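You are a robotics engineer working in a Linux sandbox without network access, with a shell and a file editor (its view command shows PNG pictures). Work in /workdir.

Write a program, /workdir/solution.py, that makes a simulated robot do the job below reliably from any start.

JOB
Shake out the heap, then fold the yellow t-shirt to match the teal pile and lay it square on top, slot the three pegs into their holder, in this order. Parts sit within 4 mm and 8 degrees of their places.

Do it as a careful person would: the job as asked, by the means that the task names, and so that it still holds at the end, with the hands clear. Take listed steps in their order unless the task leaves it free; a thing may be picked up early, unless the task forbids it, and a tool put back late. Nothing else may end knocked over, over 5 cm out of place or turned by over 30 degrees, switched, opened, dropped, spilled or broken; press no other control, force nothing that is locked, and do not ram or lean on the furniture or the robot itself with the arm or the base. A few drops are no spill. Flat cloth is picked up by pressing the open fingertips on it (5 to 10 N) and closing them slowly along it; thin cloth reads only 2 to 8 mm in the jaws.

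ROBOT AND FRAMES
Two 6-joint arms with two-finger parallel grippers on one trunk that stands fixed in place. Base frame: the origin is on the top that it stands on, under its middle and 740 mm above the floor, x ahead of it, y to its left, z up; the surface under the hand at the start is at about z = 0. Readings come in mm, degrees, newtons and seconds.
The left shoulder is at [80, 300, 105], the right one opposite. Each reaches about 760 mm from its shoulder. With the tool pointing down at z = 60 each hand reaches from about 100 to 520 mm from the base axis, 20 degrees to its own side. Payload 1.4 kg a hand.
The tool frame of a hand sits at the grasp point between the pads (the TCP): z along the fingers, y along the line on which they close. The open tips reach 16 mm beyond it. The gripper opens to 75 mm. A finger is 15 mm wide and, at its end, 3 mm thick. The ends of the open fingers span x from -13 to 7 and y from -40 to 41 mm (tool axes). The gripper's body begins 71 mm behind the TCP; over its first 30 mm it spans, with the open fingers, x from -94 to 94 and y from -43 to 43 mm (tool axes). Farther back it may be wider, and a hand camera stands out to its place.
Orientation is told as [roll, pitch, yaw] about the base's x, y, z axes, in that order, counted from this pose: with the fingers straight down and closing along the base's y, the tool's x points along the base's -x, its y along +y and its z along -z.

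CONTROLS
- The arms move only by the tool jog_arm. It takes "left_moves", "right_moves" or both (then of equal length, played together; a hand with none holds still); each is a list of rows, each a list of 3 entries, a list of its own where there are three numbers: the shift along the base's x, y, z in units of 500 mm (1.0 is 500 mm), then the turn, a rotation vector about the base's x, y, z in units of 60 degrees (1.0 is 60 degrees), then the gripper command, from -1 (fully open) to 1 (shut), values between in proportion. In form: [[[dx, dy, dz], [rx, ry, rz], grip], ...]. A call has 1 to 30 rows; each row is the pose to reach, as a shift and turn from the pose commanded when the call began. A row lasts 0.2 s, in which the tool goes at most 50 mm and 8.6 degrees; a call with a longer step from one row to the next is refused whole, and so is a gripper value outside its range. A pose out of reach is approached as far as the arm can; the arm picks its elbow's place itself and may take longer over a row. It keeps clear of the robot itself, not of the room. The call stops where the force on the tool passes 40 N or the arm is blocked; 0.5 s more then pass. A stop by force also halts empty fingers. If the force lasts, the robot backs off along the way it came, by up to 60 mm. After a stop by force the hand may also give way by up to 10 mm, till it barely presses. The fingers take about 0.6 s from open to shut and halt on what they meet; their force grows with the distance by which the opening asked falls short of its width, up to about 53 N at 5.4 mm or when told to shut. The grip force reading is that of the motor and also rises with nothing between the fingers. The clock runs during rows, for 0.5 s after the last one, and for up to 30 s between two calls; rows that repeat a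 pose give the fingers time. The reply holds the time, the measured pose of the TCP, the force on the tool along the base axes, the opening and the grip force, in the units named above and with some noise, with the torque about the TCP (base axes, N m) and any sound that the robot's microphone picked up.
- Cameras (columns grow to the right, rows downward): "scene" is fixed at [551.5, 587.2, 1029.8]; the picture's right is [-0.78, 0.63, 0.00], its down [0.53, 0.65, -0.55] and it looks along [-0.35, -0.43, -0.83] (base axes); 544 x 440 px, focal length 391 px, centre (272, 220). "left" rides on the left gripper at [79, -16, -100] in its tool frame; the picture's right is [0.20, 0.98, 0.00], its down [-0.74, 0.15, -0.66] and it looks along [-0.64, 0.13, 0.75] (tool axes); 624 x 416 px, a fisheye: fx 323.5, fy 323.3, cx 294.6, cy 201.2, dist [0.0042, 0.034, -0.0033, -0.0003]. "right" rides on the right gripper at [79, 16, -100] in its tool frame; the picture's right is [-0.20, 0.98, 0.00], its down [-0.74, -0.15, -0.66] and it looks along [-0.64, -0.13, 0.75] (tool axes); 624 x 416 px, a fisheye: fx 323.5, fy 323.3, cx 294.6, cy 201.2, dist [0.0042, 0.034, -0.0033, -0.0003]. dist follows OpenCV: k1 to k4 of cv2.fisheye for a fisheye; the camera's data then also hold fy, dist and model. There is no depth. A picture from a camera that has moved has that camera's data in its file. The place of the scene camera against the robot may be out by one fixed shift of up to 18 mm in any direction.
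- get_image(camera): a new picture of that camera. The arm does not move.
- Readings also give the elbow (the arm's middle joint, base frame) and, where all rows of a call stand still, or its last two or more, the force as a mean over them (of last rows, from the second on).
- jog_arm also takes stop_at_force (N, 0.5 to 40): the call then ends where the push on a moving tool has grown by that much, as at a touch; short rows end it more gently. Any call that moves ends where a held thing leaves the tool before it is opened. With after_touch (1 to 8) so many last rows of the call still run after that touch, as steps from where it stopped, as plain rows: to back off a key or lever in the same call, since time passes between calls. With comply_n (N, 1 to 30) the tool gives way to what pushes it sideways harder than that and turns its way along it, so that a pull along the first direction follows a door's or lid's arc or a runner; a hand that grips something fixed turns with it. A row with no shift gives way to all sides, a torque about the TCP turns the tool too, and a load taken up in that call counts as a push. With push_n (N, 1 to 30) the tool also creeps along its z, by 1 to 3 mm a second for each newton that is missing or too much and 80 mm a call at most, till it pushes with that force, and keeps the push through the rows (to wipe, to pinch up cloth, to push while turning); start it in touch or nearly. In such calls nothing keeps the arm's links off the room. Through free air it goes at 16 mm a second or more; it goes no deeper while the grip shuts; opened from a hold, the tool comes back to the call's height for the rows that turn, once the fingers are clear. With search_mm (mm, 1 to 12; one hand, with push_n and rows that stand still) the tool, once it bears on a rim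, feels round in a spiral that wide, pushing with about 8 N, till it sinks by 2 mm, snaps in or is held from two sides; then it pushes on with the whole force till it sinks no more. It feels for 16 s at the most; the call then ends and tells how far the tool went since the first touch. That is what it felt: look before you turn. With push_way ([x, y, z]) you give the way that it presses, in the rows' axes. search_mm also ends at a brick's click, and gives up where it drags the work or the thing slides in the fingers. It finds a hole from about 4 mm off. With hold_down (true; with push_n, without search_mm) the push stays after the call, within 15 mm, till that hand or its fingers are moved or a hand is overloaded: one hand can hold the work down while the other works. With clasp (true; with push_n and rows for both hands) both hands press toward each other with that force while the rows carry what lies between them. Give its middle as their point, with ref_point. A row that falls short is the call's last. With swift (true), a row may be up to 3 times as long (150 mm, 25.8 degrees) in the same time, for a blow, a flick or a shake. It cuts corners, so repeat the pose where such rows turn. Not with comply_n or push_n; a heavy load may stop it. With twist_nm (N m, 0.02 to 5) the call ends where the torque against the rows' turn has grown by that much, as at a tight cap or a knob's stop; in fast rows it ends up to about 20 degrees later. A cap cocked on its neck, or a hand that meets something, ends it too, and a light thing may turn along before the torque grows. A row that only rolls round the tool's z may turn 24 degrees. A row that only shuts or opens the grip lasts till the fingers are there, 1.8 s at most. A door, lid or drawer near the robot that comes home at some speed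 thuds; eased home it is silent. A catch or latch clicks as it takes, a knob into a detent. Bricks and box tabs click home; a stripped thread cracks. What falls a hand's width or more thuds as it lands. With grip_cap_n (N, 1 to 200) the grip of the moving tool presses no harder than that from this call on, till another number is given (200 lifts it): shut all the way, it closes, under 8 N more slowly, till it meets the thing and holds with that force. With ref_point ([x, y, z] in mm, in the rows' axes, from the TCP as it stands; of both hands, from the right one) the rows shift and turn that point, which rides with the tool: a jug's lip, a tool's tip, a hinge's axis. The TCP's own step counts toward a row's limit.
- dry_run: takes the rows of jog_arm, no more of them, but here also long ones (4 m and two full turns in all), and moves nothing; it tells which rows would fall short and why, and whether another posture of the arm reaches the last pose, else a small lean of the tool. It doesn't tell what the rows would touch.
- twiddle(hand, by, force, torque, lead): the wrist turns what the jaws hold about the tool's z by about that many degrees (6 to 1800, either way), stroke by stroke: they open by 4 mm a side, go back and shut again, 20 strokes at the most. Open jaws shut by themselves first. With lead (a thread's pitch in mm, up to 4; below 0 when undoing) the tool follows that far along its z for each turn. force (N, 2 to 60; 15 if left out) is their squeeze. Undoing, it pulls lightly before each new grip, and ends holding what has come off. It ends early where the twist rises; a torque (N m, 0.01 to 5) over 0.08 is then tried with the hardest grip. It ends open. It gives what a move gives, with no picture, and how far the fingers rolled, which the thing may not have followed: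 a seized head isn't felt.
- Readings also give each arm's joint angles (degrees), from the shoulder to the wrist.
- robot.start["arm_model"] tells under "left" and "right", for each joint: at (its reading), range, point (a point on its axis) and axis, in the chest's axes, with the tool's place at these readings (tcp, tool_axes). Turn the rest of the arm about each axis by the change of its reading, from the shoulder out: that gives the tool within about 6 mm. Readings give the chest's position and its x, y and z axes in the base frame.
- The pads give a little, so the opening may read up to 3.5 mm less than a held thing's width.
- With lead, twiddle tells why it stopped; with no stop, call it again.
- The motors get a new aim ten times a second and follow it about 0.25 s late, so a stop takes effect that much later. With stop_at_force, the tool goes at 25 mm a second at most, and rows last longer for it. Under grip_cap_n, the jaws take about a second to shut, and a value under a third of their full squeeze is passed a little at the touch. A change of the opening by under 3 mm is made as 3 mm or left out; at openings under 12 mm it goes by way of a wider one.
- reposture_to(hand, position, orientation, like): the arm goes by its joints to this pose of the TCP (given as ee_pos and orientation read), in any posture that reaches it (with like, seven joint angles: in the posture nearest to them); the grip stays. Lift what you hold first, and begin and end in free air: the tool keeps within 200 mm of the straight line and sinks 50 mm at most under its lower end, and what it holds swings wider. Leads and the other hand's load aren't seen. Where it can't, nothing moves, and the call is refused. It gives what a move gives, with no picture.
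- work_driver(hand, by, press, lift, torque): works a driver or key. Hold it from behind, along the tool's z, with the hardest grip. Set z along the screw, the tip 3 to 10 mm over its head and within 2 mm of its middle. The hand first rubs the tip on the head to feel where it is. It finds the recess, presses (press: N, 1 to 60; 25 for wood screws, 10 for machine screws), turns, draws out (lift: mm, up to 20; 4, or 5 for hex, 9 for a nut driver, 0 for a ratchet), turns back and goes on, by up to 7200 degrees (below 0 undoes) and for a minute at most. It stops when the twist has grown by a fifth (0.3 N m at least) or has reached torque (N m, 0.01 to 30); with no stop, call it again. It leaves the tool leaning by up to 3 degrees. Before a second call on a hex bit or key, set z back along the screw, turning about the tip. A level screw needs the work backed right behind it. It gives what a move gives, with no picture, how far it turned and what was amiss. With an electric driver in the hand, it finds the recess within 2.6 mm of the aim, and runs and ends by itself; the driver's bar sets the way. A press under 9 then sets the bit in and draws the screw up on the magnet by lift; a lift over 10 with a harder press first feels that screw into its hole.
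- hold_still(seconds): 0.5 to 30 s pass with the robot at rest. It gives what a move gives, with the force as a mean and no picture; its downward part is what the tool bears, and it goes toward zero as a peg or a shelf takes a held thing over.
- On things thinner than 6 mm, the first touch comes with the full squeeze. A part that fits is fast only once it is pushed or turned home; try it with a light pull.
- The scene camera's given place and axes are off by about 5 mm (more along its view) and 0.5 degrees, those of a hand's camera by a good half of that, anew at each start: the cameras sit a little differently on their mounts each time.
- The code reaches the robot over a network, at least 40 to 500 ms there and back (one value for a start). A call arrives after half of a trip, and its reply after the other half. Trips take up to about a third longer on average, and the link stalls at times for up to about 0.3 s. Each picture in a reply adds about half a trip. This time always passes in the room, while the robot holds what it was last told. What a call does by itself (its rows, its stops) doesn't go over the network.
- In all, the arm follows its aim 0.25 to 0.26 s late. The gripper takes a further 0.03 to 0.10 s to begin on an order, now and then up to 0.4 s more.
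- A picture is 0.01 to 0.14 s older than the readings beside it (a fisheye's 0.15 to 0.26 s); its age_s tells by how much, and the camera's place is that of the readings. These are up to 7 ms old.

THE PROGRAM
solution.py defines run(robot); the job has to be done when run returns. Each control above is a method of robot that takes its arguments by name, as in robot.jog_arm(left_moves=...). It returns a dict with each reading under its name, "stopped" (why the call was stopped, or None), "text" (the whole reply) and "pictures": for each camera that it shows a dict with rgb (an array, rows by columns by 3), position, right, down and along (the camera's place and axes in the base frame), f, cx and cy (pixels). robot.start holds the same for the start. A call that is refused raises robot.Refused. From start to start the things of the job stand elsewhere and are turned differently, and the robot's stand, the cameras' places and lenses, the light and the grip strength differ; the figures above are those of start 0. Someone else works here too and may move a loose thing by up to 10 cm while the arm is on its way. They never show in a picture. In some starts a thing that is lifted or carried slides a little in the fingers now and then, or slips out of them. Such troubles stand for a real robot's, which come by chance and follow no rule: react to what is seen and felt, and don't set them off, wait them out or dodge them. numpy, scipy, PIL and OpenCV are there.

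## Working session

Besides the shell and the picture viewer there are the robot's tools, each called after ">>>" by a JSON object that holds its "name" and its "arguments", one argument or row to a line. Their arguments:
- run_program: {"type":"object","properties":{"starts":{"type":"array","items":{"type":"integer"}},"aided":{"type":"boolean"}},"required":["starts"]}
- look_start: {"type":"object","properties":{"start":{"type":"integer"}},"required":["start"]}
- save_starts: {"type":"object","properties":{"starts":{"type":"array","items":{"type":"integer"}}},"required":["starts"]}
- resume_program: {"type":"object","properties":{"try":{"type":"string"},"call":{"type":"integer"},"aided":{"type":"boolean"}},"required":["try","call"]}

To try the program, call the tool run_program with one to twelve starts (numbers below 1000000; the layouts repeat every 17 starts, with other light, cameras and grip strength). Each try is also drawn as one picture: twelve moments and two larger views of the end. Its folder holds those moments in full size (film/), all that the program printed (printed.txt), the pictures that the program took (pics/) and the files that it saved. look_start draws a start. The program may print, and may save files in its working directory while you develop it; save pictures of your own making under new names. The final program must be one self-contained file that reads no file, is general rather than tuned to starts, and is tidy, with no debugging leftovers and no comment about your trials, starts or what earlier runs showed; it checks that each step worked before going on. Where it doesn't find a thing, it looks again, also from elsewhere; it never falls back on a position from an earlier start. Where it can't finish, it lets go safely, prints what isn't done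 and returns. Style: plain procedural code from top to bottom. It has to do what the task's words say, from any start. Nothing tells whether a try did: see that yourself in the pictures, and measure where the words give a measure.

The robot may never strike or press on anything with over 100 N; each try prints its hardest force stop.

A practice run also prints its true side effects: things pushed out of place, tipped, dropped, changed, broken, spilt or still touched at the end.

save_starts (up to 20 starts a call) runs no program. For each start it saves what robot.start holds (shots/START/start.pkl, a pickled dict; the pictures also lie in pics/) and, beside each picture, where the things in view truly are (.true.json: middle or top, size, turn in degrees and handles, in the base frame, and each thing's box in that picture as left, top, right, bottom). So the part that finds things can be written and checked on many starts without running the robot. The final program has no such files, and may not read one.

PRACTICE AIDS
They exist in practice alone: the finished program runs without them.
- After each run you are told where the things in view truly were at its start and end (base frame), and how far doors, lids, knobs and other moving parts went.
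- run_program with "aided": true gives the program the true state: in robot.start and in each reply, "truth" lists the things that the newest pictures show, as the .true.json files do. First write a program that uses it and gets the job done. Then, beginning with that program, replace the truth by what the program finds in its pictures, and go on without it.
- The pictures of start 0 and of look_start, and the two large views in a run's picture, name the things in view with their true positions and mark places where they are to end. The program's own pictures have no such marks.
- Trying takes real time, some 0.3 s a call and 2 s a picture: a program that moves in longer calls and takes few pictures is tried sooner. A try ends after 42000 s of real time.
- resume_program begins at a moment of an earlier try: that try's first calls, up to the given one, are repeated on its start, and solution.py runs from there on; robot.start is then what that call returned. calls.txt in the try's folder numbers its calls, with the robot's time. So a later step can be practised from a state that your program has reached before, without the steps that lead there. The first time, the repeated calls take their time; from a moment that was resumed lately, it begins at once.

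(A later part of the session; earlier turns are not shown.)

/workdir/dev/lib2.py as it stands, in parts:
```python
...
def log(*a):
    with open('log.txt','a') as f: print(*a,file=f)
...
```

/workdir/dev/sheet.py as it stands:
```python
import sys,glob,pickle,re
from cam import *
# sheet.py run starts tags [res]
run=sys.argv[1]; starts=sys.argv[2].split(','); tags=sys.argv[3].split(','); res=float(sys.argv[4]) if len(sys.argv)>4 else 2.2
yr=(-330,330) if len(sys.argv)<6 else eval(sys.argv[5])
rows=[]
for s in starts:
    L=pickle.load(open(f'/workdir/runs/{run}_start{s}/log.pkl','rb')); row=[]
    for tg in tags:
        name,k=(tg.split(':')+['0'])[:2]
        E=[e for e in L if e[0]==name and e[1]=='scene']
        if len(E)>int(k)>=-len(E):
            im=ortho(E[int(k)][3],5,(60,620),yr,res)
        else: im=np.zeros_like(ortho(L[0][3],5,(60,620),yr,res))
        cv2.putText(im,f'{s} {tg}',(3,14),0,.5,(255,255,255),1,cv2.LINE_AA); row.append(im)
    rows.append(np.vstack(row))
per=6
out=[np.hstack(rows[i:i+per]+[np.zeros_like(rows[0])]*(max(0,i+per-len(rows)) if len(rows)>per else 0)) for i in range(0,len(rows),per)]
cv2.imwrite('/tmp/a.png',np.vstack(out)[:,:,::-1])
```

>>> {"name": "run_program", "arguments": {
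  "starts": [1,2,3,4,5,6,7,8,9,13,15,16],
  "aided": true
}}

```text
start 1: the program ran to its end; ended at 167 s after 126 calls; force stops 0; side effects: none; picture: runs/006_start1/film.png
truly, at the start (base frame, mm): yellow t-shirt middle [347.0, 174.0, 33.0], its own corners (two of the hem, then the upper outer ends) [[412.0, 177.0, 2.0], [357.0, 179.0, 1.0], [319.0, 272.0, 1.0], [404.0, 96.0, 6.0]], the middle of its top edge [265.0, 180.0, 2.0], 20% lying open; peg holder middle [500.0, -392.0, 8.0], turned 86.0 degrees; red peg middle [501.0, -587.0, 17.0], turned 93.0 degrees; red peg middle [498.0, -540.0, 17.0], turned 93.0 degrees; red peg middle [496.0, -493.0, 17.0], turned 93.0 degrees; folded teal t-shirt middle [275.0, -494.0, 39.0], turned 96.0 degrees; folded teal t-shirt middle [274.0, -501.0, 18.0], turned 93.0 degrees; laundry board middle [278.0, -497.0, 4.0], turned 95.0 degrees; checked napkin middle [223.0, -722.0, 25.0], its own corners [[254.0, -725.0, 1.0], [195.0, -649.0, 5.0], [148.0, -725.0, 39.0], [313.0, -754.0, 2.0]], 20% lying open; clothes peg board middle [498.0, -540.0, 4.0], turned 93.0 degrees
truly, at the end (base frame, mm): yellow t-shirt middle [249.0, -505.0, 71.0], its own corners (two of the hem, then the upper outer ends) [[198.0, -555.0, 61.0], [240.0, -522.0, 51.0], [125.0, -443.0, 9.0], [175.0, -605.0, 22.0]], the middle of its top edge [217.0, -529.0, 51.0], 26% lying open; peg holder middle [500.0, -392.0, 8.0], turned 86.0 degrees; red peg middle [501.0, -587.0, 17.0], turned 93.0 degrees; red peg middle [498.0, -540.0, 17.0], turned 93.0 degrees; red peg middle [496.0, -493.0, 17.0], turned 93.0 degrees; folded teal t-shirt middle [275.0, -494.0, 39.0], turned 96.0 degrees; folded teal t-shirt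 middle [274.0, -501.0, 18.0], turned 93.0 degrees; laundry board middle [278.0, -497.0, 4.0], turned 95.0 degrees; checked napkin middle [223.0, -722.0, 25.0], its own corners [[254.0, -725.0, 1.0], [195.0, -649.0, 5.0], [148.0, -725.0, 39.0], [313.0, -754.0, 2.0]], 20% lying open; clothes peg board middle [498.0, -540.0, 4.0], turned 93.0 degrees

start 2: the program ran to its end; ended at 19 s after 17 calls; force stops 0; side effects: tee is still touched; picture: runs/006_start2/film.png
truly, at the start (base frame, mm): yellow t-shirt middle [357.0, 186.0, 33.0], its own corners (two of the hem, then the upper outer ends) [[292.0, 183.0, 2.0], [347.0, 181.0, 1.0], [385.0, 88.0, 1.0], [300.0, 264.0, 6.0]], the middle of its top edge [439.0, 180.0, 2.0], 20% lying open; peg holder middle [494.0, -391.0, 8.0], turned 91.0 degrees; red peg middle [490.0, -585.0, 17.0], turned 87.0 degrees; red peg middle [493.0, -538.0, 17.0], turned 87.0 degrees; red peg middle [495.0, -491.0, 17.0], turned 87.0 degrees; folded teal t-shirt middle [284.0, -519.0, 39.0], turned 90.0 degrees; folded teal t-shirt middle [285.0, -522.0, 18.0], turned 88.0 degrees; laundry board middle [287.0, -522.0, 4.0], turned 89.0 degrees; checked napkin middle [223.0, -722.0, 25.0], its own corners [[254.0, -725.0, 1.0], [195.0, -649.0, 5.0], [148.0, -725.0, 39.0], [313.0, -754.0, 2.0]], 20% lying open; clothes peg board middle [493.0, -538.0, 4.0], turned 87.0 degrees
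truly, at the end (base frame, mm): yellow t-shirt middle [358.0, 180.0, 29.0], its own corners (two of the hem, then the upper outer ends) [[289.0, 179.0, 2.0], [349.0, 171.0, 1.0], [399.0, 84.0, 1.0], [297.0, 265.0, 1.0]], the middle of its top edge [439.0, 180.0, 2.0], 21% lying open; peg holder middle [494.0, -391.0, 8.0], turned 91.0 degrees; red peg middle [490.0, -585.0, 17.0], turned 87.0 degrees; red peg middle [493.0, -538.0, 17.0], turned 87.0 degrees; red peg middle [495.0, -491.0, 17.0], turned 87.0 degrees

start 3: the program ran to its end; ended at 18 s after 17 calls; force stops 0; side effects: tee is still touched; picture: runs/006_start3/film.png
truly, at the start (base frame, mm): yellow t-shirt middle [357.0, 186.0, 33.0], its own corners (two of the hem, then the upper outer ends) [[292.0, 183.0, 2.0], [347.0, 181.0, 1.0], [385.0, 88.0, 1.0], [300.0, 264.0, 6.0]], the middle of its top edge [439.0, 180.0, 2.0], 20% lying open; peg holder middle [493.0, -392.0, 8.0], turned 84.0 degrees; red peg middle [497.0, -587.0, 17.0], turned 90.0 degrees; red peg middle [497.0, -540.0, 17.0], turned 90.0 degrees; red peg middle [497.0, -493.0, 17.0], turned 90.0 degrees; folded teal t-shirt middle [282.0, -498.0, 39.0], turned 91.0 degrees; folded teal t-shirt middle [284.0, -501.0, 18.0], turned 89.0 degrees; laundry board middle [285.0, -501.0, 4.0], turned 90.0 degrees; checked napkin middle [223.0, -722.0, 25.0], its own corners [[254.0, -725.0, 1.0], [195.0, -649.0, 5.0], [148.0, -725.0, 39.0], [313.0, -754.0, 2.0]], 20% lying open; clothes peg board middle [497.0, -540.0, 4.0], turned 90.0 degrees; goods board middle [282.0, 325.0, -236.0], turned 90.0 degrees; seeder beak board middle [257.0, -625.0, -232.0], turned 90.0 degrees; cup board middle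 [337.0, 130.0, -225.0], turned 90.0 degrees; seeder cover board middle [257.0, -365.0, -230.0], turned 90.0 degrees
truly, at the end (base frame, mm): yellow t-shirt middle [357.0, 186.0, 32.0], its own corners (two of the hem, then the upper outer ends) [[292.0, 183.0, 2.0], [347.0, 181.0, 2.0], [388.0, 91.0, 1.0], [298.0, 262.0, 1.0]], the middle of its top edge [439.0, 180.0, 2.0], 20% lying open; peg holder middle [493.0, -392.0, 8.0], turned 84.0 degrees; red peg middle [497.0, -587.0, 17.0], turned 90.0 degrees; red peg middle [497.0, -540.0, 17.0], turned 90.0 degrees; red peg middle [497.0, -493.0, 17.0], turned 90.0 degrees; cup board middle [337.0, 130.0, -225.0], turned 90.0 degrees; goods board middle [282.0, 325.0, -236.0], turned 90.0 degrees; tasting tray middle [247.0, -105.0, -224.0], turned 90.0 degrees; mould tube middle [367.0, -30.0, -347.0], turned 90.0 degrees; thumb nut middle [374.0, 160.0, -380.0], turned 90.0 degrees; thumb nut middle [374.0, 260.0, -380.0], turned 90.0 degrees; mould pan board middle [302.0, 210.0, -387.0], turned 90.0 degrees; mould tube middle [367.0, -130.0, -347.0], turned 90.0 degrees; mould tube board middle [302.0, -80.0, -368.0], turned 90.0 degrees

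start 4: the program ran to its end; ended at 17 s after 17 calls; force stops 0; side effects: tee is still touched; picture: runs/006_start4/film.png
truly, at the start (base frame, mm): yellow t-shirt middle [347.0, 174.0, 33.0], its own corners (two of the hem, then the upper outer ends) [[412.0, 177.0, 2.0], [357.0, 179.0, 1.0], [319.0, 272.0, 1.0], [404.0, 96.0, 6.0]], the middle of its top edge [265.0, 180.0, 2.0], 20% lying open; peg holder middle [497.0, -395.0, 8.0], turned 90.0 degrees; red peg middle [499.0, -588.0, 17.0], turned 90.0 degrees; red peg middle [499.0, -541.0, 17.0], turned 90.0 degrees; red peg middle [499.0, -494.0, 17.0], turned 90.0 degrees; folded teal t-shirt middle [277.0, -469.0, 39.0], turned 95.0 degrees; folded teal t-shirt middle [276.0, -475.0, 18.0], turned 93.0 degrees; laundry board middle [280.0, -471.0, 4.0], turned 94.0 degrees; checked napkin middle [223.0, -722.0, 25.0], its own corners [[254.0, -725.0, 1.0], [195.0, -649.0, 5.0], [148.0, -725.0, 39.0], [313.0, -754.0, 2.0]], 20% lying open; clothes peg board middle [499.0, -541.0, 4.0], turned 90.0 degrees
truly, at the end (base frame, mm): yellow t-shirt middle [347.0, 174.0, 32.0], its own corners (two of the hem, then the upper outer ends) [[412.0, 177.0, 2.0], [357.0, 180.0, 1.0], [322.0, 264.0, 0.0], [408.0, 102.0, 6.0]], the middle of its top edge [265.0, 180.0, 2.0], 19% lying open; peg holder middle [497.0, -395.0, 8.0], turned 90.0 degrees; red peg middle [499.0, -588.0, 17.0], turned 90.0 degrees; red peg middle [499.0, -541.0, 17.0], turned 90.0 degrees; red peg middle [499.0, -494.0, 17.0], turned 90.0 degrees

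start 5: the program ran to its end; ended at 90 s after 82 calls; force stops 0; side effects: none; picture: runs/006_start5/film.png
truly, at the start (base frame, mm): yellow t-shirt middle [357.0, 186.0, 33.0], its own corners (two of the hem, then the upper outer ends) [[292.0, 183.0, 2.0], [347.0, 181.0, 1.0], [385.0, 88.0, 1.0], [300.0, 264.0, 6.0]], the middle of its top edge [439.0, 180.0, 2.0], 20% lying open; peg holder middle [497.0, -395.0, 8.0], turned 90.0 degrees; red peg middle [505.0, -593.0, 17.0], turned 95.0 degrees; red peg middle [500.0, -546.0, 17.0], turned 95.0 degrees; red peg middle [496.0, -500.0, 17.0], turned 95.0 degrees; folded teal t-shirt middle [282.0, -486.0, 39.0], turned 89.0 degrees; folded teal t-shirt middle [284.0, -488.0, 18.0], turned 87.0 degrees; laundry board middle [285.0, -489.0, 4.0], turned 88.0 degrees; checked napkin middle [223.0, -722.0, 25.0], its own corners [[254.0, -725.0, 1.0], [195.0, -649.0, 5.0], [148.0, -725.0, 39.0], [313.0, -754.0, 2.0]], 20% lying open; clothes peg board middle [500.0, -546.0, 4.0], turned 95.0 degrees
truly, at the end (base frame, mm): yellow t-shirt middle [429.0, -3.0, 7.0], its own corners (two of the hem, then the upper outer ends) [[221.0, 158.0, 5.0], [226.0, -164.0, 4.0], [544.0, -239.0, 10.0], [556.0, 229.0, 5.0]], the middle of its top edge [451.0, -2.0, 7.0], 76% lying open; peg holder middle [497.0, -395.0, 8.0], turned 90.0 degrees; red peg middle [505.0, -593.0, 17.0], turned 95.0 degrees; red peg middle [500.0, -546.0, 17.0], turned 95.0 degrees; red peg middle [496.0, -500.0, 17.0], turned 95.0 degrees; folded teal t-shirt middle [282.0, -486.0, 39.0], turned 89.0 degrees; folded teal t-shirt middle [284.0, -488.0, 18.0], turned 87.0 degrees; laundry board middle [285.0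, -489.0, 4.0], turned 88.0 degrees; checked napkin middle [223.0, -722.0, 25.0], its own corners [[254.0, -725.0, 1.0], [195.0, -649.0, 5.0], [148.0, -725.0, 39.0], [313.0, -754.0, 2.0]], 20% lying open; clothes peg board middle [500.0, -546.0, 4.0], turned 95.0 degrees

start 6: the program ran to its end; ended at 99 s after 83 calls; force stops 0; side effects: none; picture: runs/006_start6/film.png
truly, at the start (base frame, mm): yellow t-shirt middle [357.0, 186.0, 33.0], its own corners (two of the hem, then the upper outer ends) [[292.0, 183.0, 2.0], [347.0, 181.0, 1.0], [385.0, 88.0, 1.0], [300.0, 264.0, 6.0]], the middle of its top edge [439.0, 180.0, 2.0], 20% lying open; peg holder middle [497.0, -395.0, 8.0], turned 90.0 degrees; red peg middle [497.0, -587.0, 17.0], turned 90.0 degrees; red peg middle [497.0, -540.0, 17.0], turned 90.0 degrees; red peg middle [497.0, -493.0, 17.0], turned 90.0 degrees; folded teal t-shirt middle [287.0, -481.0, 39.0], turned 87.0 degrees; folded teal t-shirt middle [288.0, -481.0, 18.0], turned 85.0 degrees; laundry board middle [289.0, -484.0, 4.0], turned 86.0 degrees; checked napkin middle [223.0, -722.0, 25.0], its own corners [[254.0, -725.0, 1.0], [195.0, -649.0, 5.0], [148.0, -725.0, 39.0], [313.0, -754.0, 2.0]], 20% lying open; clothes peg board middle [497.0, -540.0, 4.0], turned 90.0 degrees
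truly, at the end (base frame, mm): yellow t-shirt middle [464.0, -20.0, 6.0], its own corners (two of the hem, then the upper outer ends) [[246.0, 117.0, 7.0], [292.0, -202.0, 3.0], [545.0, -233.0, 9.0], [555.0, 226.0, 6.0]], the middle of its top edge [468.0, -5.0, 7.0], 73% lying open; peg holder middle [497.0, -395.0, 8.0], turned 90.0 degrees; red peg middle [497.0, -587.0, 17.0], turned 90.0 degrees; red peg middle [497.0, -540.0, 17.0], turned 90.0 degrees; red peg middle [497.0, -493.0, 17.0], turned 90.0 degrees; folded teal t-shirt middle [287.0, -481.0, 39.0], turned 87.0 degrees; folded teal t-shirt middle [288.0, -481.0, 18.0], turned 85.0 degrees; laundry board middle [289.0, -484.0, 4.0], turned 86.0 degrees; checked napkin middle [223.0, -722.0, 25.0], its own corners [[254.0, -725.0, 1.0], [195.0, -649.0, 5.0], [148.0, -725.0, 39.0], [313.0, -754.0, 2.0]], 20% lying open; clothes peg board middle [497.0, -540.0, 4.0], turned 90.0 degrees

start 7: the program ran to its end; ended at 83 s after 90 calls; force stops 0; side effects: none; picture: runs/006_start7/film.png
truly, at the start (base frame, mm): yellow t-shirt middle [357.0, 186.0, 33.0], its own corners (two of the hem, then the upper outer ends) [[292.0, 183.0, 2.0], [347.0, 181.0, 1.0], [385.0, 88.0, 1.0], [300.0, 264.0, 6.0]], the middle of its top edge [439.0, 180.0, 2.0], 20% lying open; peg holder middle [508.0, -397.0, 8.0], turned 94.0 degrees; red peg middle [499.0, -595.0, 17.0], turned 94.0 degrees; red peg middle [496.0, -548.0, 17.0], turned 94.0 degrees; red peg middle [493.0, -501.0, 17.0], turned 94.0 degrees; folded teal t-shirt middle [281.0, -501.0, 39.0], turned 88.0 degrees; folded teal t-shirt middle [282.0, -502.0, 18.0], turned 86.0 degrees; laundry board middle [283.0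, -504.0, 4.0], turned 87.0 degrees; checked napkin middle [223.0, -722.0, 25.0], its own corners [[254.0, -725.0, 1.0], [195.0, -649.0, 5.0], [148.0, -725.0, 39.0], [313.0, -754.0, 2.0]], 20% lying open; clothes peg board middle [496.0, -548.0, 4.0], turned 94.0 degrees
truly, at the end (base frame, mm): yellow t-shirt middle [413.0, -145.0, 15.0], its own corners (two of the hem, then the upper outer ends) [[410.0, -7.0, 2.0], [497.0, -193.0, 46.0], [198.0, -149.0, 19.0], [339.0, -178.0, 8.0]], the middle of its top edge [426.0, -111.0, 7.0], 32% lying open; peg holder middle [508.0, -397.0, 8.0], turned 94.0 degrees; red peg middle [499.0, -595.0, 17.0], turned 94.0 degrees; red peg middle [496.0, -548.0, 17.0], turned 94.0 degrees; red peg middle [493.0, -501.0, 17.0], turned 94.0 degrees; folded teal t-shirt middle [281.0, -501.0, 39.0], turned 88.0 degrees; folded teal t-shirt middle [282.0, -502.0, 18.0], turned 86.0 degrees; laundry board middle [283.0, -504.0, 4.0], turned 87.0 degrees; checked napkin middle [223.0, -722.0, 25.0], its own corners [[254.0, -725.0, 1.0], [195.0, -649.0, 5.0], [148.0, -725.0, 39.0], [313.0, -754.0, 2.0]], 20% lying open; clothes peg board middle [496.0, -548.0, 4.0], turned 94.0 degrees

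start 8: the program ran to its end; ended at 74 s after 82 calls; force stops 0; side effects: none; picture: runs/006_start8/film.png
truly, at the start (base frame, mm): yellow t-shirt middle [347.0, 174.0, 33.0], its own corners (two of the hem, then the upper outer ends) [[412.0, 177.0, 2.0], [357.0, 179.0, 1.0], [319.0, 272.0, 1.0], [404.0, 96.0, 6.0]], the middle of its top edge [265.0, 180.0, 2.0], 20% lying open; peg holder middle [497.0, -396.0, 8.0], turned 86.0 degrees; red peg middle [497.0, -587.0, 17.0], turned 90.0 degrees; red peg middle [497.0, -540.0, 17.0], turned 90.0 degrees; red peg middle [497.0, -493.0, 17.0], turned 90.0 degrees; folded teal t-shirt middle [284.0, -476.0, 39.0], turned 95.0 degrees; folded teal t-shirt middle [283.0, -482.0, 18.0], turned 92.0 degrees; laundry board middle [287.0, -479.0, 4.0], turned 93.0 degrees; checked napkin middle [223.0, -722.0, 25.0], its own corners [[254.0, -725.0, 1.0], [195.0, -649.0, 5.0], [148.0, -725.0, 39.0], [313.0, -754.0, 2.0]], 20% lying open; clothes peg board middle [497.0, -540.0, 4.0], turned 90.0 degrees
truly, at the end (base frame, mm): yellow t-shirt middle [288.0, 7.0, 5.0], its own corners (two of the hem, then the upper outer ends) [[485.0, -167.0, 6.0], [490.0, 145.0, 2.0], [197.0, 255.0, 20.0], [195.0, -224.0, 12.0]], the middle of its top edge [276.0, 16.0, 6.0], 74% lying open; peg holder middle [497.0, -396.0, 8.0], turned 86.0 degrees; red peg middle [497.0, -587.0, 17.0], turned 90.0 degrees; red peg middle [497.0, -540.0, 17.0], turned 90.0 degrees; red peg middle [497.0, -493.0, 17.0], turned 90.0 degrees; folded teal t-shirt middle [284.0, -476.0, 39.0], turned 95.0 degrees; folded teal t-shirt middle [283.0, -482.0, 18.0], turned 92.0 degrees; laundry board middle [287.0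, -479.0, 4.0], turned 93.0 degrees; checked napkin middle [223.0, -722.0, 25.0], its own corners [[254.0, -725.0, 1.0], [195.0, -649.0, 5.0], [148.0, -725.0, 39.0], [313.0, -754.0, 2.0]], 20% lying open; clothes peg board middle [497.0, -540.0, 4.0], turned 90.0 degrees

start 9: the program ran to its end; ended at 17 s after 17 calls; force stops 0; side effects: tee is still touched; picture: runs/006_start9/film.png
truly, at the start (base frame, mm): yellow t-shirt middle [357.0, 186.0, 33.0], its own corners (two of the hem, then the upper outer ends) [[292.0, 183.0, 2.0], [347.0, 181.0, 1.0], [385.0, 88.0, 1.0], [300.0, 264.0, 6.0]], the middle of its top edge [439.0, 180.0, 2.0], 20% lying open; peg holder middle [497.0, -395.0, 8.0], turned 90.0 degrees; red peg middle [497.0, -587.0, 17.0], turned 90.0 degrees; red peg middle [497.0, -540.0, 17.0], turned 90.0 degrees; red peg middle [497.0, -493.0, 17.0], turned 90.0 degrees; folded teal t-shirt middle [278.0, -443.0, 39.0], turned 88.0 degrees; folded teal t-shirt middle [279.0, -444.0, 18.0], turned 86.0 degrees; laundry board middle [280.0, -446.0, 4.0], turned 87.0 degrees; checked napkin middle [223.0, -722.0, 25.0], its own corners [[254.0, -725.0, 1.0], [195.0, -649.0, 5.0], [148.0, -725.0, 39.0], [313.0, -754.0, 2.0]], 20% lying open; clothes peg board middle [497.0, -540.0, 4.0], turned 90.0 degrees
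truly, at the end (base frame, mm): yellow t-shirt middle [358.0, 186.0, 32.0], its own corners (two of the hem, then the upper outer ends) [[292.0, 183.0, 2.0], [348.0, 181.0, 1.0], [389.0, 90.0, 1.0], [300.0, 262.0, 1.0]], the middle of its top edge [439.0, 180.0, 2.0], 19% lying open; peg holder middle [497.0, -395.0, 8.0], turned 90.0 degrees; red peg middle [497.0, -587.0, 17.0], turned 90.0 degrees; red peg middle [497.0, -540.0, 17.0], turned 90.0 degrees; red peg middle [497.0, -493.0, 17.0], turned 90.0 degrees

start 13: the program ran to its end; ended at 20 s after 17 calls; force stops 0; side effects: tee is still touched; picture: runs/006_start13/film.png
truly, at the start (base frame, mm): yellow t-shirt middle [347.0, 174.0, 33.0], its own corners (two of the hem, then the upper outer ends) [[412.0, 177.0, 2.0], [357.0, 179.0, 1.0], [319.0, 272.0, 1.0], [404.0, 96.0, 6.0]], the middle of its top edge [265.0, 180.0, 2.0], 20% lying open; peg holder middle [505.0, -397.0, 8.0], turned 88.0 degrees; red peg middle [489.0, -597.0, 17.0], turned 89.0 degrees; red peg middle [489.0, -550.0, 17.0], turned 89.0 degrees; red peg middle [490.0, -503.0, 17.0], turned 89.0 degrees; folded teal t-shirt middle [279.0, -495.0, 39.0], turned 89.0 degrees; folded teal t-shirt middle [280.0, -497.0, 18.0], turned 87.0 degrees; laundry board middle [281.0, -498.0, 4.0], turned 88.0 degrees; checked napkin middle [223.0, -722.0, 25.0], its own corners [[254.0, -725.0, 1.0], [195.0, -649.0, 5.0], [148.0, -725.0, 39.0], [313.0, -754.0, 2.0]], 20% lying open; clothes peg board middle [489.0, -550.0, 4.0], turned 89.0 degrees
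truly, at the end (base frame, mm): yellow t-shirt middle [347.0, 174.0, 32.0], its own corners (two of the hem, then the upper outer ends) [[413.0, 177.0, 2.0], [357.0, 179.0, 2.0], [320.0, 266.0, 0.0], [402.0, 107.0, 4.0]], the middle of its top edge [265.0, 180.0, 2.0], 19% lying open; peg holder middle [505.0, -397.0, 8.0], turned 88.0 degrees; red peg middle [489.0, -597.0, 17.0], turned 89.0 degrees; red peg middle [489.0, -550.0, 17.0], turned 89.0 degrees; red peg middle [490.0, -503.0, 17.0], turned 89.0 degrees

start 15: the program ran to its end; ended at 92 s after 89 calls; force stops 0; side effects: none; picture: runs/006_start15/film.png
truly, at the start (base frame, mm): yellow t-shirt middle [347.0, 174.0, 33.0], its own corners (two of the hem, then the upper outer ends) [[412.0, 177.0, 2.0], [357.0, 179.0, 1.0], [319.0, 272.0, 1.0], [404.0, 96.0, 6.0]], the middle of its top edge [265.0, 180.0, 2.0], 20% lying open; peg holder middle [497.0, -395.0, 8.0], turned 90.0 degrees; red peg middle [497.0, -587.0, 17.0], turned 90.0 degrees; red peg middle [497.0, -540.0, 17.0], turned 90.0 degrees; red peg middle [497.0, -493.0, 17.0], turned 90.0 degrees; folded teal t-shirt middle [290.0, -496.0, 39.0], turned 89.0 degrees; folded teal t-shirt middle [291.0, -498.0, 18.0], turned 87.0 degrees; laundry board middle [292.0, -499.0, 4.0], turned 88.0 degrees; checked napkin middle [223.0, -722.0, 25.0], its own corners [[254.0, -725.0, 1.0], [195.0, -649.0, 5.0], [148.0, -725.0, 39.0], [313.0, -754.0, 2.0]], 20% lying open; clothes peg board middle [497.0, -540.0, 4.0], turned 90.0 degrees
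truly, at the end (base frame, mm): yellow t-shirt middle [468.0, -42.0, 7.0], its own corners (two of the hem, then the upper outer ends) [[286.0, -203.0, 10.0], [267.0, 113.0, 2.0], [590.0, 182.0, 14.0], [571.0, -245.0, 11.0]], the middle of its top edge [464.0, -36.0, 6.0], 69% lying open; peg holder middle [497.0, -395.0, 8.0], turned 90.0 degrees; red peg middle [497.0, -587.0, 17.0], turned 90.0 degrees; red peg middle [497.0, -540.0, 17.0], turned 90.0 degrees; red peg middle [497.0, -493.0, 17.0], turned 90.0 degrees; folded teal t-shirt middle [290.0, -496.0, 39.0], turned 89.0 degrees; folded teal t-shirt middle [291.0, -498.0, 18.0], turned 87.0 degrees; laundry board middle [292.0, -499.0, 4.0], turned 88.0 degrees; checked napkin middle [223.0, -722.0, 25.0], its own corners [[254.0, -725.0, 1.0], [195.0, -649.0, 5.0], [148.0, -725.0, 39.0], [313.0, -754.0, 2.0]], 20% lying open; clothes peg board middle [497.0, -540.0, 4.0], turned 90.0 degrees

start 16: the program ran to its end; ended at 88 s after 93 calls; force stops 0; side effects: none; picture: runs/006_start16/film.png
truly, at the start (base frame, mm): yellow t-shirt middle [347.0, 174.0, 33.0], its own corners (two of the hem, then the upper outer ends) [[412.0, 177.0, 2.0], [357.0, 179.0, 1.0], [319.0, 272.0, 1.0], [404.0, 96.0, 6.0]], the middle of its top edge [265.0, 180.0, 2.0], 20% lying open; peg holder middle [497.0, -395.0, 8.0], turned 90.0 degrees; red peg middle [507.0, -586.0, 17.0], turned 89.0 degrees; red peg middle [508.0, -539.0, 17.0], turned 89.0 degrees; red peg middle [508.0, -492.0, 17.0], turned 89.0 degrees; folded teal t-shirt middle [274.0, -451.0, 39.0], turned 97.0 degrees; folded teal t-shirt middle [274.0, -458.0, 18.0], turned 95.0 degrees; laundry board middle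 [278.0, -453.0, 4.0], turned 96.0 degrees; checked napkin middle [223.0, -722.0, 25.0], its own corners [[254.0, -725.0, 1.0], [195.0, -649.0, 5.0], [148.0, -725.0, 39.0], [313.0, -754.0, 2.0]], 20% lying open; clothes peg board middle [508.0, -539.0, 4.0], turned 89.0 degrees
truly, at the end (base frame, mm): yellow t-shirt middle [296.0, 4.0, 5.0], its own corners (two of the hem, then the upper outer ends) [[500.0, -156.0, 6.0], [498.0, 166.0, 3.0], [203.0, 246.0, 24.0], [205.0, -240.0, 21.0]], the middle of its top edge [285.0, 6.0, 6.0], 74% lying open; peg holder middle [497.0, -395.0, 8.0], turned 90.0 degrees; red peg middle [507.0, -586.0, 17.0], turned 89.0 degrees; red peg middle [508.0, -539.0, 17.0], turned 89.0 degrees; red peg middle [508.0, -492.0, 17.0], turned 89.0 degrees; folded teal t-shirt middle [274.0, -451.0, 39.0], turned 97.0 degrees; folded teal t-shirt middle [274.0, -458.0, 18.0], turned 95.0 degrees; laundry board middle [278.0, -453.0, 4.0], turned 96.0 degrees; checked napkin middle [223.0, -722.0, 25.0], its own corners [[254.0, -725.0, 1.0], [195.0, -649.0, 5.0], [148.0, -725.0, 39.0], [313.0, -754.0, 2.0]], 20% lying open; clothes peg board middle [508.0, -539.0, 4.0], turned 89.0 degrees
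```

```bash
cd /workdir/dev; python3 sheet.py 006 5,6,7,8,15,16 it0,it1,it2 2.4; cat > pin.py <<'E'
import sys,re
for s in sys.argv[2].split(','):
    L=open(f'/workdir/runs/{sys.argv[1]}_start{s}/log.txt').read().split('\n'); print('==',s,L[0][:60])
    B=[]; aim=''
    for l in L:
        if l.startswith('#'): B.append([l])
        elif l.startswith('    ') and B: B[-1].append(l)
        elif l.startswith('  aimed'): B[-1][0]+=' AIM'+str(re.findall(r'\[([^\]]*)\]',l))
    for k,b in enumerate(B[:int(sys.argv[3]) if len(sys.argv)>3 else None]):
        if ' close ' in b[0]:
            o=[]
            for l,l0 in zip(b[1:],B[k-1][1:]):
                g=lambda l:(tuple(map(float,re.search(r'\[\s*(\S+)\s+(\S+)\s+(\S+)\s*\]',l).groups())),re.search(r'F \[.*, (\S+)\]',l).group(1))
                o.append('%s(%.0f,%.0f,%.1f)F%s>(%.0f,%.0f,%.1f)F%s w%s'%(l.split()[0][0],*g(l0)[0],g(l0)[1],*g(l)[0],g(l)[1],l.split()[-2]))
            t=lambda x:float(x.split(' t ')[1].split()[0]); w=lambda x:float(x.split('wall ')[1].split()[0])
            print('  ',B[k-2][0].split()[1][:6],'%.1fs %.0fw'%(t(b[0])-t(B[k-1][0]),w(b[0])-w(B[k-1][0])),' | '.join(o))
E
python3 pin.py 006 1,2,3,4,5,6,7,8,9,13,15,16 9
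```

```text
== 1 {'type': 'B', 'deep': 20, 'slide': 0, 'shake2': 0, 'flip': 1
   heap 2.9s 236w l(319,284,1.5)F7.9>(322,273,1.4)F6.0 w2.6 | r(421,78,5.8)F7.5>(420,92,5.3)F5.9 w2.6
== 2 {'type': 'A', 'deep': 20, 'slide': 0, 'shake2': 0, 'flip': 1
   heap 2.7s 243w l(284,281,3.2)F3.1>(286,269,2.1)F6.5 w2.4 | r(380,78,8.3)F9.6>(375,87,6.3)F5.7 w0.4
   heap 2.3s 204w r(381,82,9.7)F9.6>(376,93,8.2)F6.5 w0.0
   heap 2.2s 78w r(376,88,11.0)F12.3>(370,100,10.5)F5.4 w0.6
== 3 {'type': 'A', 'deep': 22, 'slide': 14, 'shake2': 0, 'flip': 
   heap 2.1s 181w l(284,278,3.2)F3.8>(288,267,2.4)F5.5 w2.2 | r(386,74,6.4)F9.0>(381,86,5.8)F5.6 w0.0
   heap 1.9s 137w r(378,82,7.4)F6.3>(373,93,5.7)F4.9 w0.0
   heap 1.9s 106w r(374,86,9.5)F8.4>(368,104,7.7)F4.6 w0.0
== 4 {'type': 'B', 'deep': 22, 'slide': 14, 'shake2': 0, 'flip': 
   heap 2.2s 187w l(322,279,2.9)F1.3>(326,268,0.9)F8.9 w2.9 | r(422,76,11.4)F9.1>(416,89,11.4)F10.5 w0.0
   heap 1.8s 119w r(415,78,11.0)F8.7>(407,95,11.1)F8.3 w0.0
   heap 1.8s 99w r(416,90,12.9)F7.3>(410,107,13.0)F8.1 w0.0
== 5 {'type': 'A', 'deep': 18, 'slide': 0, 'shake2': 1, 'flip': 1
   heap 2.2s 220w l(282,282,2.7)F1.9>(284,270,1.3)F5.7 w2.9 | r(384,77,7.7)F12.4>(381,87,7.7)F7.3 w1.8
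== 6 {'type': 'A', 'deep': 26, 'slide': 18, 'shake2': 0, 'flip': 
   heap 2.5s 207w l(288,278,2.5)F0.8>(293,264,-0.5)F9.6 w2.7 | r(380,84,5.8)F6.3>(377,99,4.4)F7.7 w2.6
== 7 {'type': 'A', 'deep': 22, 'slide': 0, 'shake2': 1, 'flip': 0
   heap 1.8s 161w l(286,280,4.5)F1.0>(290,268,1.0)F9.0 w2.2 | r(378,79,7.1)F12.9>(372,91,7.0)F4.6 w0.0
   heap 1.7s 166w r(378,84,9.3)F10.7>(373,97,8.8)F6.2 w0.0
   heap 2.2s 195w r(376,88,10.1)F14.0>(370,104,10.9)F6.7 w2.0
== 8 {'type': 'B', 'deep': 18, 'slide': 0, 'shake2': 1, 'flip': 1
   heap 1.8s 167w l(322,283,4.3)F1.2>(326,270,-0.3)F7.6 w1.4 | r(419,77,6.3)F6.9>(418,90,5.9)F6.6 w2.2
== 9 {'type': 'A', 'deep': 24, 'slide': 14, 'shake2': 0, 'flip': 
   heap 2.1s 203w l(285,277,3.0)F2.2>(289,265,2.2)F7.0 w2.5 | r(382,79,6.8)F8.0>(376,91,6.7)F5.3 w0.0
   heap 1.9s 168w r(378,80,6.6)F12.1>(371,93,6.6)F6.4 w0.0
   heap 1.9s 128w r(379,88,10.5)F7.6>(372,106,10.2)F6.4 w0.0
== 13 {'type': 'B', 'deep': 24, 'slide': 18, 'shake2': 0, 'flip': 
   heap 2.5s 202w l(322,277,2.5)F2.5>(326,264,1.1)F7.5 w2.0 | r(420,82,10.6)F3.2>(416,90,8.3)F5.0 w0.0
   heap 2.1s 170w r(415,83,9.4)F6.2>(409,96,7.6)F6.3 w0.0
   heap 2.1s 101w r(414,89,11.8)F6.4>(408,108,10.5)F5.5 w0.0
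== 15 {'type': 'B', 'deep': 22, 'slide': 0, 'shake2': 1, 'flip': 0
   heap 2.0s 183w l(321,280,3.6)F2.2>(324,268,0.4)F7.4 w2.4 | r(414,86,7.9)F7.4>(412,101,6.9)F5.6 w2.5
== 16 {'type': 'B', 'deep': 24, 'slide': 14, 'shake2': 0, 'flip': 
   heap 2.0s 194w l(321,278,4.1)F1.2>(324,267,1.7)F7.5 w2.7 | r(420,83,9.8)F8.0>(417,97,10.5)F6.7 w0.0
   heap 1.7s 194w r(415,87,11.0)F7.9>(411,105,11.5)F5.0 w0.0
   heap 2.0s 151w r(413,92,10.0)F6.3>(408,112,11.1)F6.5 w1.6
```

View /tmp/a.png

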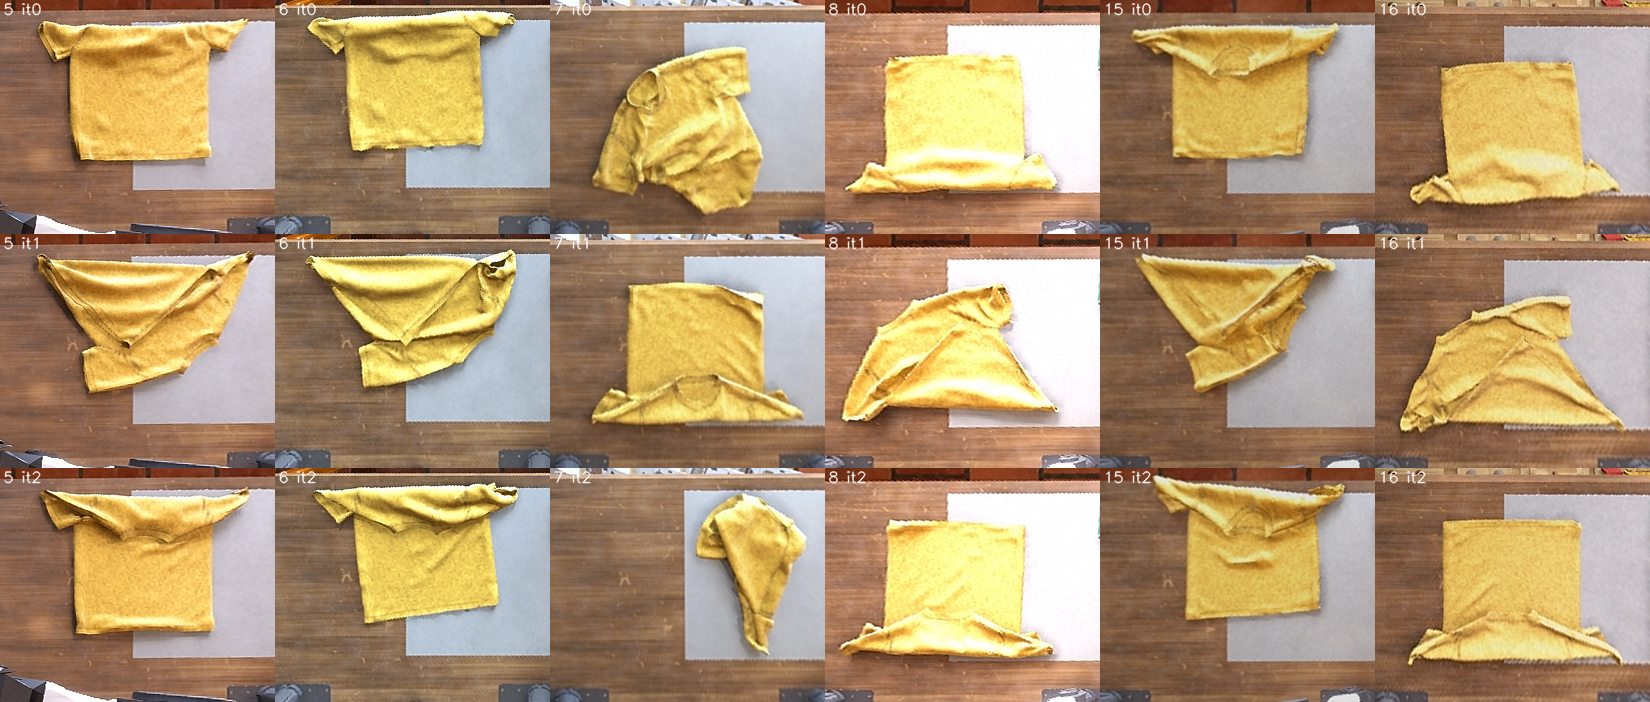

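```bash
cd /workdir/dev; python3 - <<'E'
import glob,cv2,numpy as np
rows=[]
for s in (2,3,4,7,13,16):
    F=sorted(glob.glob(f'../runs/006_start{s}/v*heap-*_right.jpg'))[:6]
    rows.append(np.hstack([cv2.imread(f)[60:330,165:435] for f in F]))
cv2.imwrite('/tmp/a.png',np.vstack(rows))
E
sed -n 2,16p ../runs/006_start4/log.txt | cut -c1-200; sed -n 2,16p ../runs/006_start3/log.txt | grep -v TRUTH| cut -c1-200
```

```text
  gap 96.0 cost 1.5114938454807008 13.05046737333807
#1 heap over t 2.5 wall 9  
    left [314.4 292.9  71.4] [-0.1, 0.2, 25.5] F [3.4, -0.4, 0.1] w 30.4 0.0
    right [419.6  68.9  68.1] [0.1, -23.7, 25.8] F [3.6, 3.7, 2.3] w 30.4 0.0
  TRUTH heap-over {'centre': [347.0, 174.0, 33.0], 'corners': [[319.0, 286.0, 6.0], [253.0, 192.0, 18.0], [421.0, 75.0, 5.0], [447.0, 125.0, 1.0]], 'top_z': 115.0, 'own_corners': [[412.0, 177.0, 2.0],
#4 down t 4.7 wall 68  
    left [321.6 279.4   2.9] [-0.3, -0.2, 25.8] F [-1.9, 0.4, 1.3] w 30.4 0.1
    right [422.5  75.9  11.4] [-0.9, -24.2, 26.5] F [-3.9, -7.3, 9.1] w 30.2 0.2
  aimed {'left': array([322. , 279.7]), 'right': array([418. ,  81.3])}
  TRUTH heap-down {'centre': [347.0, 174.0, 32.0], 'corners': [[320.0, 283.0, 8.0], [253.0, 192.0, 18.0], [386.0, 78.0, 6.0], [447.0, 125.0, 2.0]], 'top_z': 114.0, 'own_corners': [[412.0, 177.0, 2.0],
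#7 close t 6.9 wall 255  
    left [325.6 267.5   0.9] [0.5, 0.3, 25.5] F [-2.1, 2.5, 8.9] w 2.9 11.0
    right [416.   89.4  11.4] [-1.3, -24.5, 26.5] F [0.9, 0.8, 10.5] w 0.0 41.7
MISS heap ['right']
#8 heap over t 8.2 wall 350  
  gap 88.0 cost 1.559162653910956 9.19749857904944
#1 heap over t 2.5 wall 8  
    left [280.3 292.4  71.5] [-0.2, -0.1, 25.4] F [1.5, -1.0, 0.5] w 29.6 0.0
    right [384.1  70.3  73.8] [0.1, -15.9, 26.0] F [-5.1, -5.6, -1.1] w 30.4 0.1
#4 down t 4.9 wall 68  
    left [284.4 277.9   3.2] [0.1, -0.1, 26.0] F [-1.5, 1.6, 3.8] w 29.4 0.0
    right [386.5  73.5   6.4] [-0.5, -16.2, 26.2] F [-2.6, -5.8, 9.0] w 30.2 0.0
  aimed {'left': array([286. , 278.7]), 'right': array([382. ,  80.3])}
#7 close t 7.0 wall 249  
    left [287.5 266.9   2.4] [1.4, 0.8, 25.5] F [-2.9, 3.0, 5.5] w 2.2 9.7
    right [380.6  86.5   5.8] [-1.5, -16.3, 26.3] F [-2.3, -6.2, 5.6] w 0.0 41.6
MISS heap ['right']
#8 heap over t 8.4 wall 341  
```

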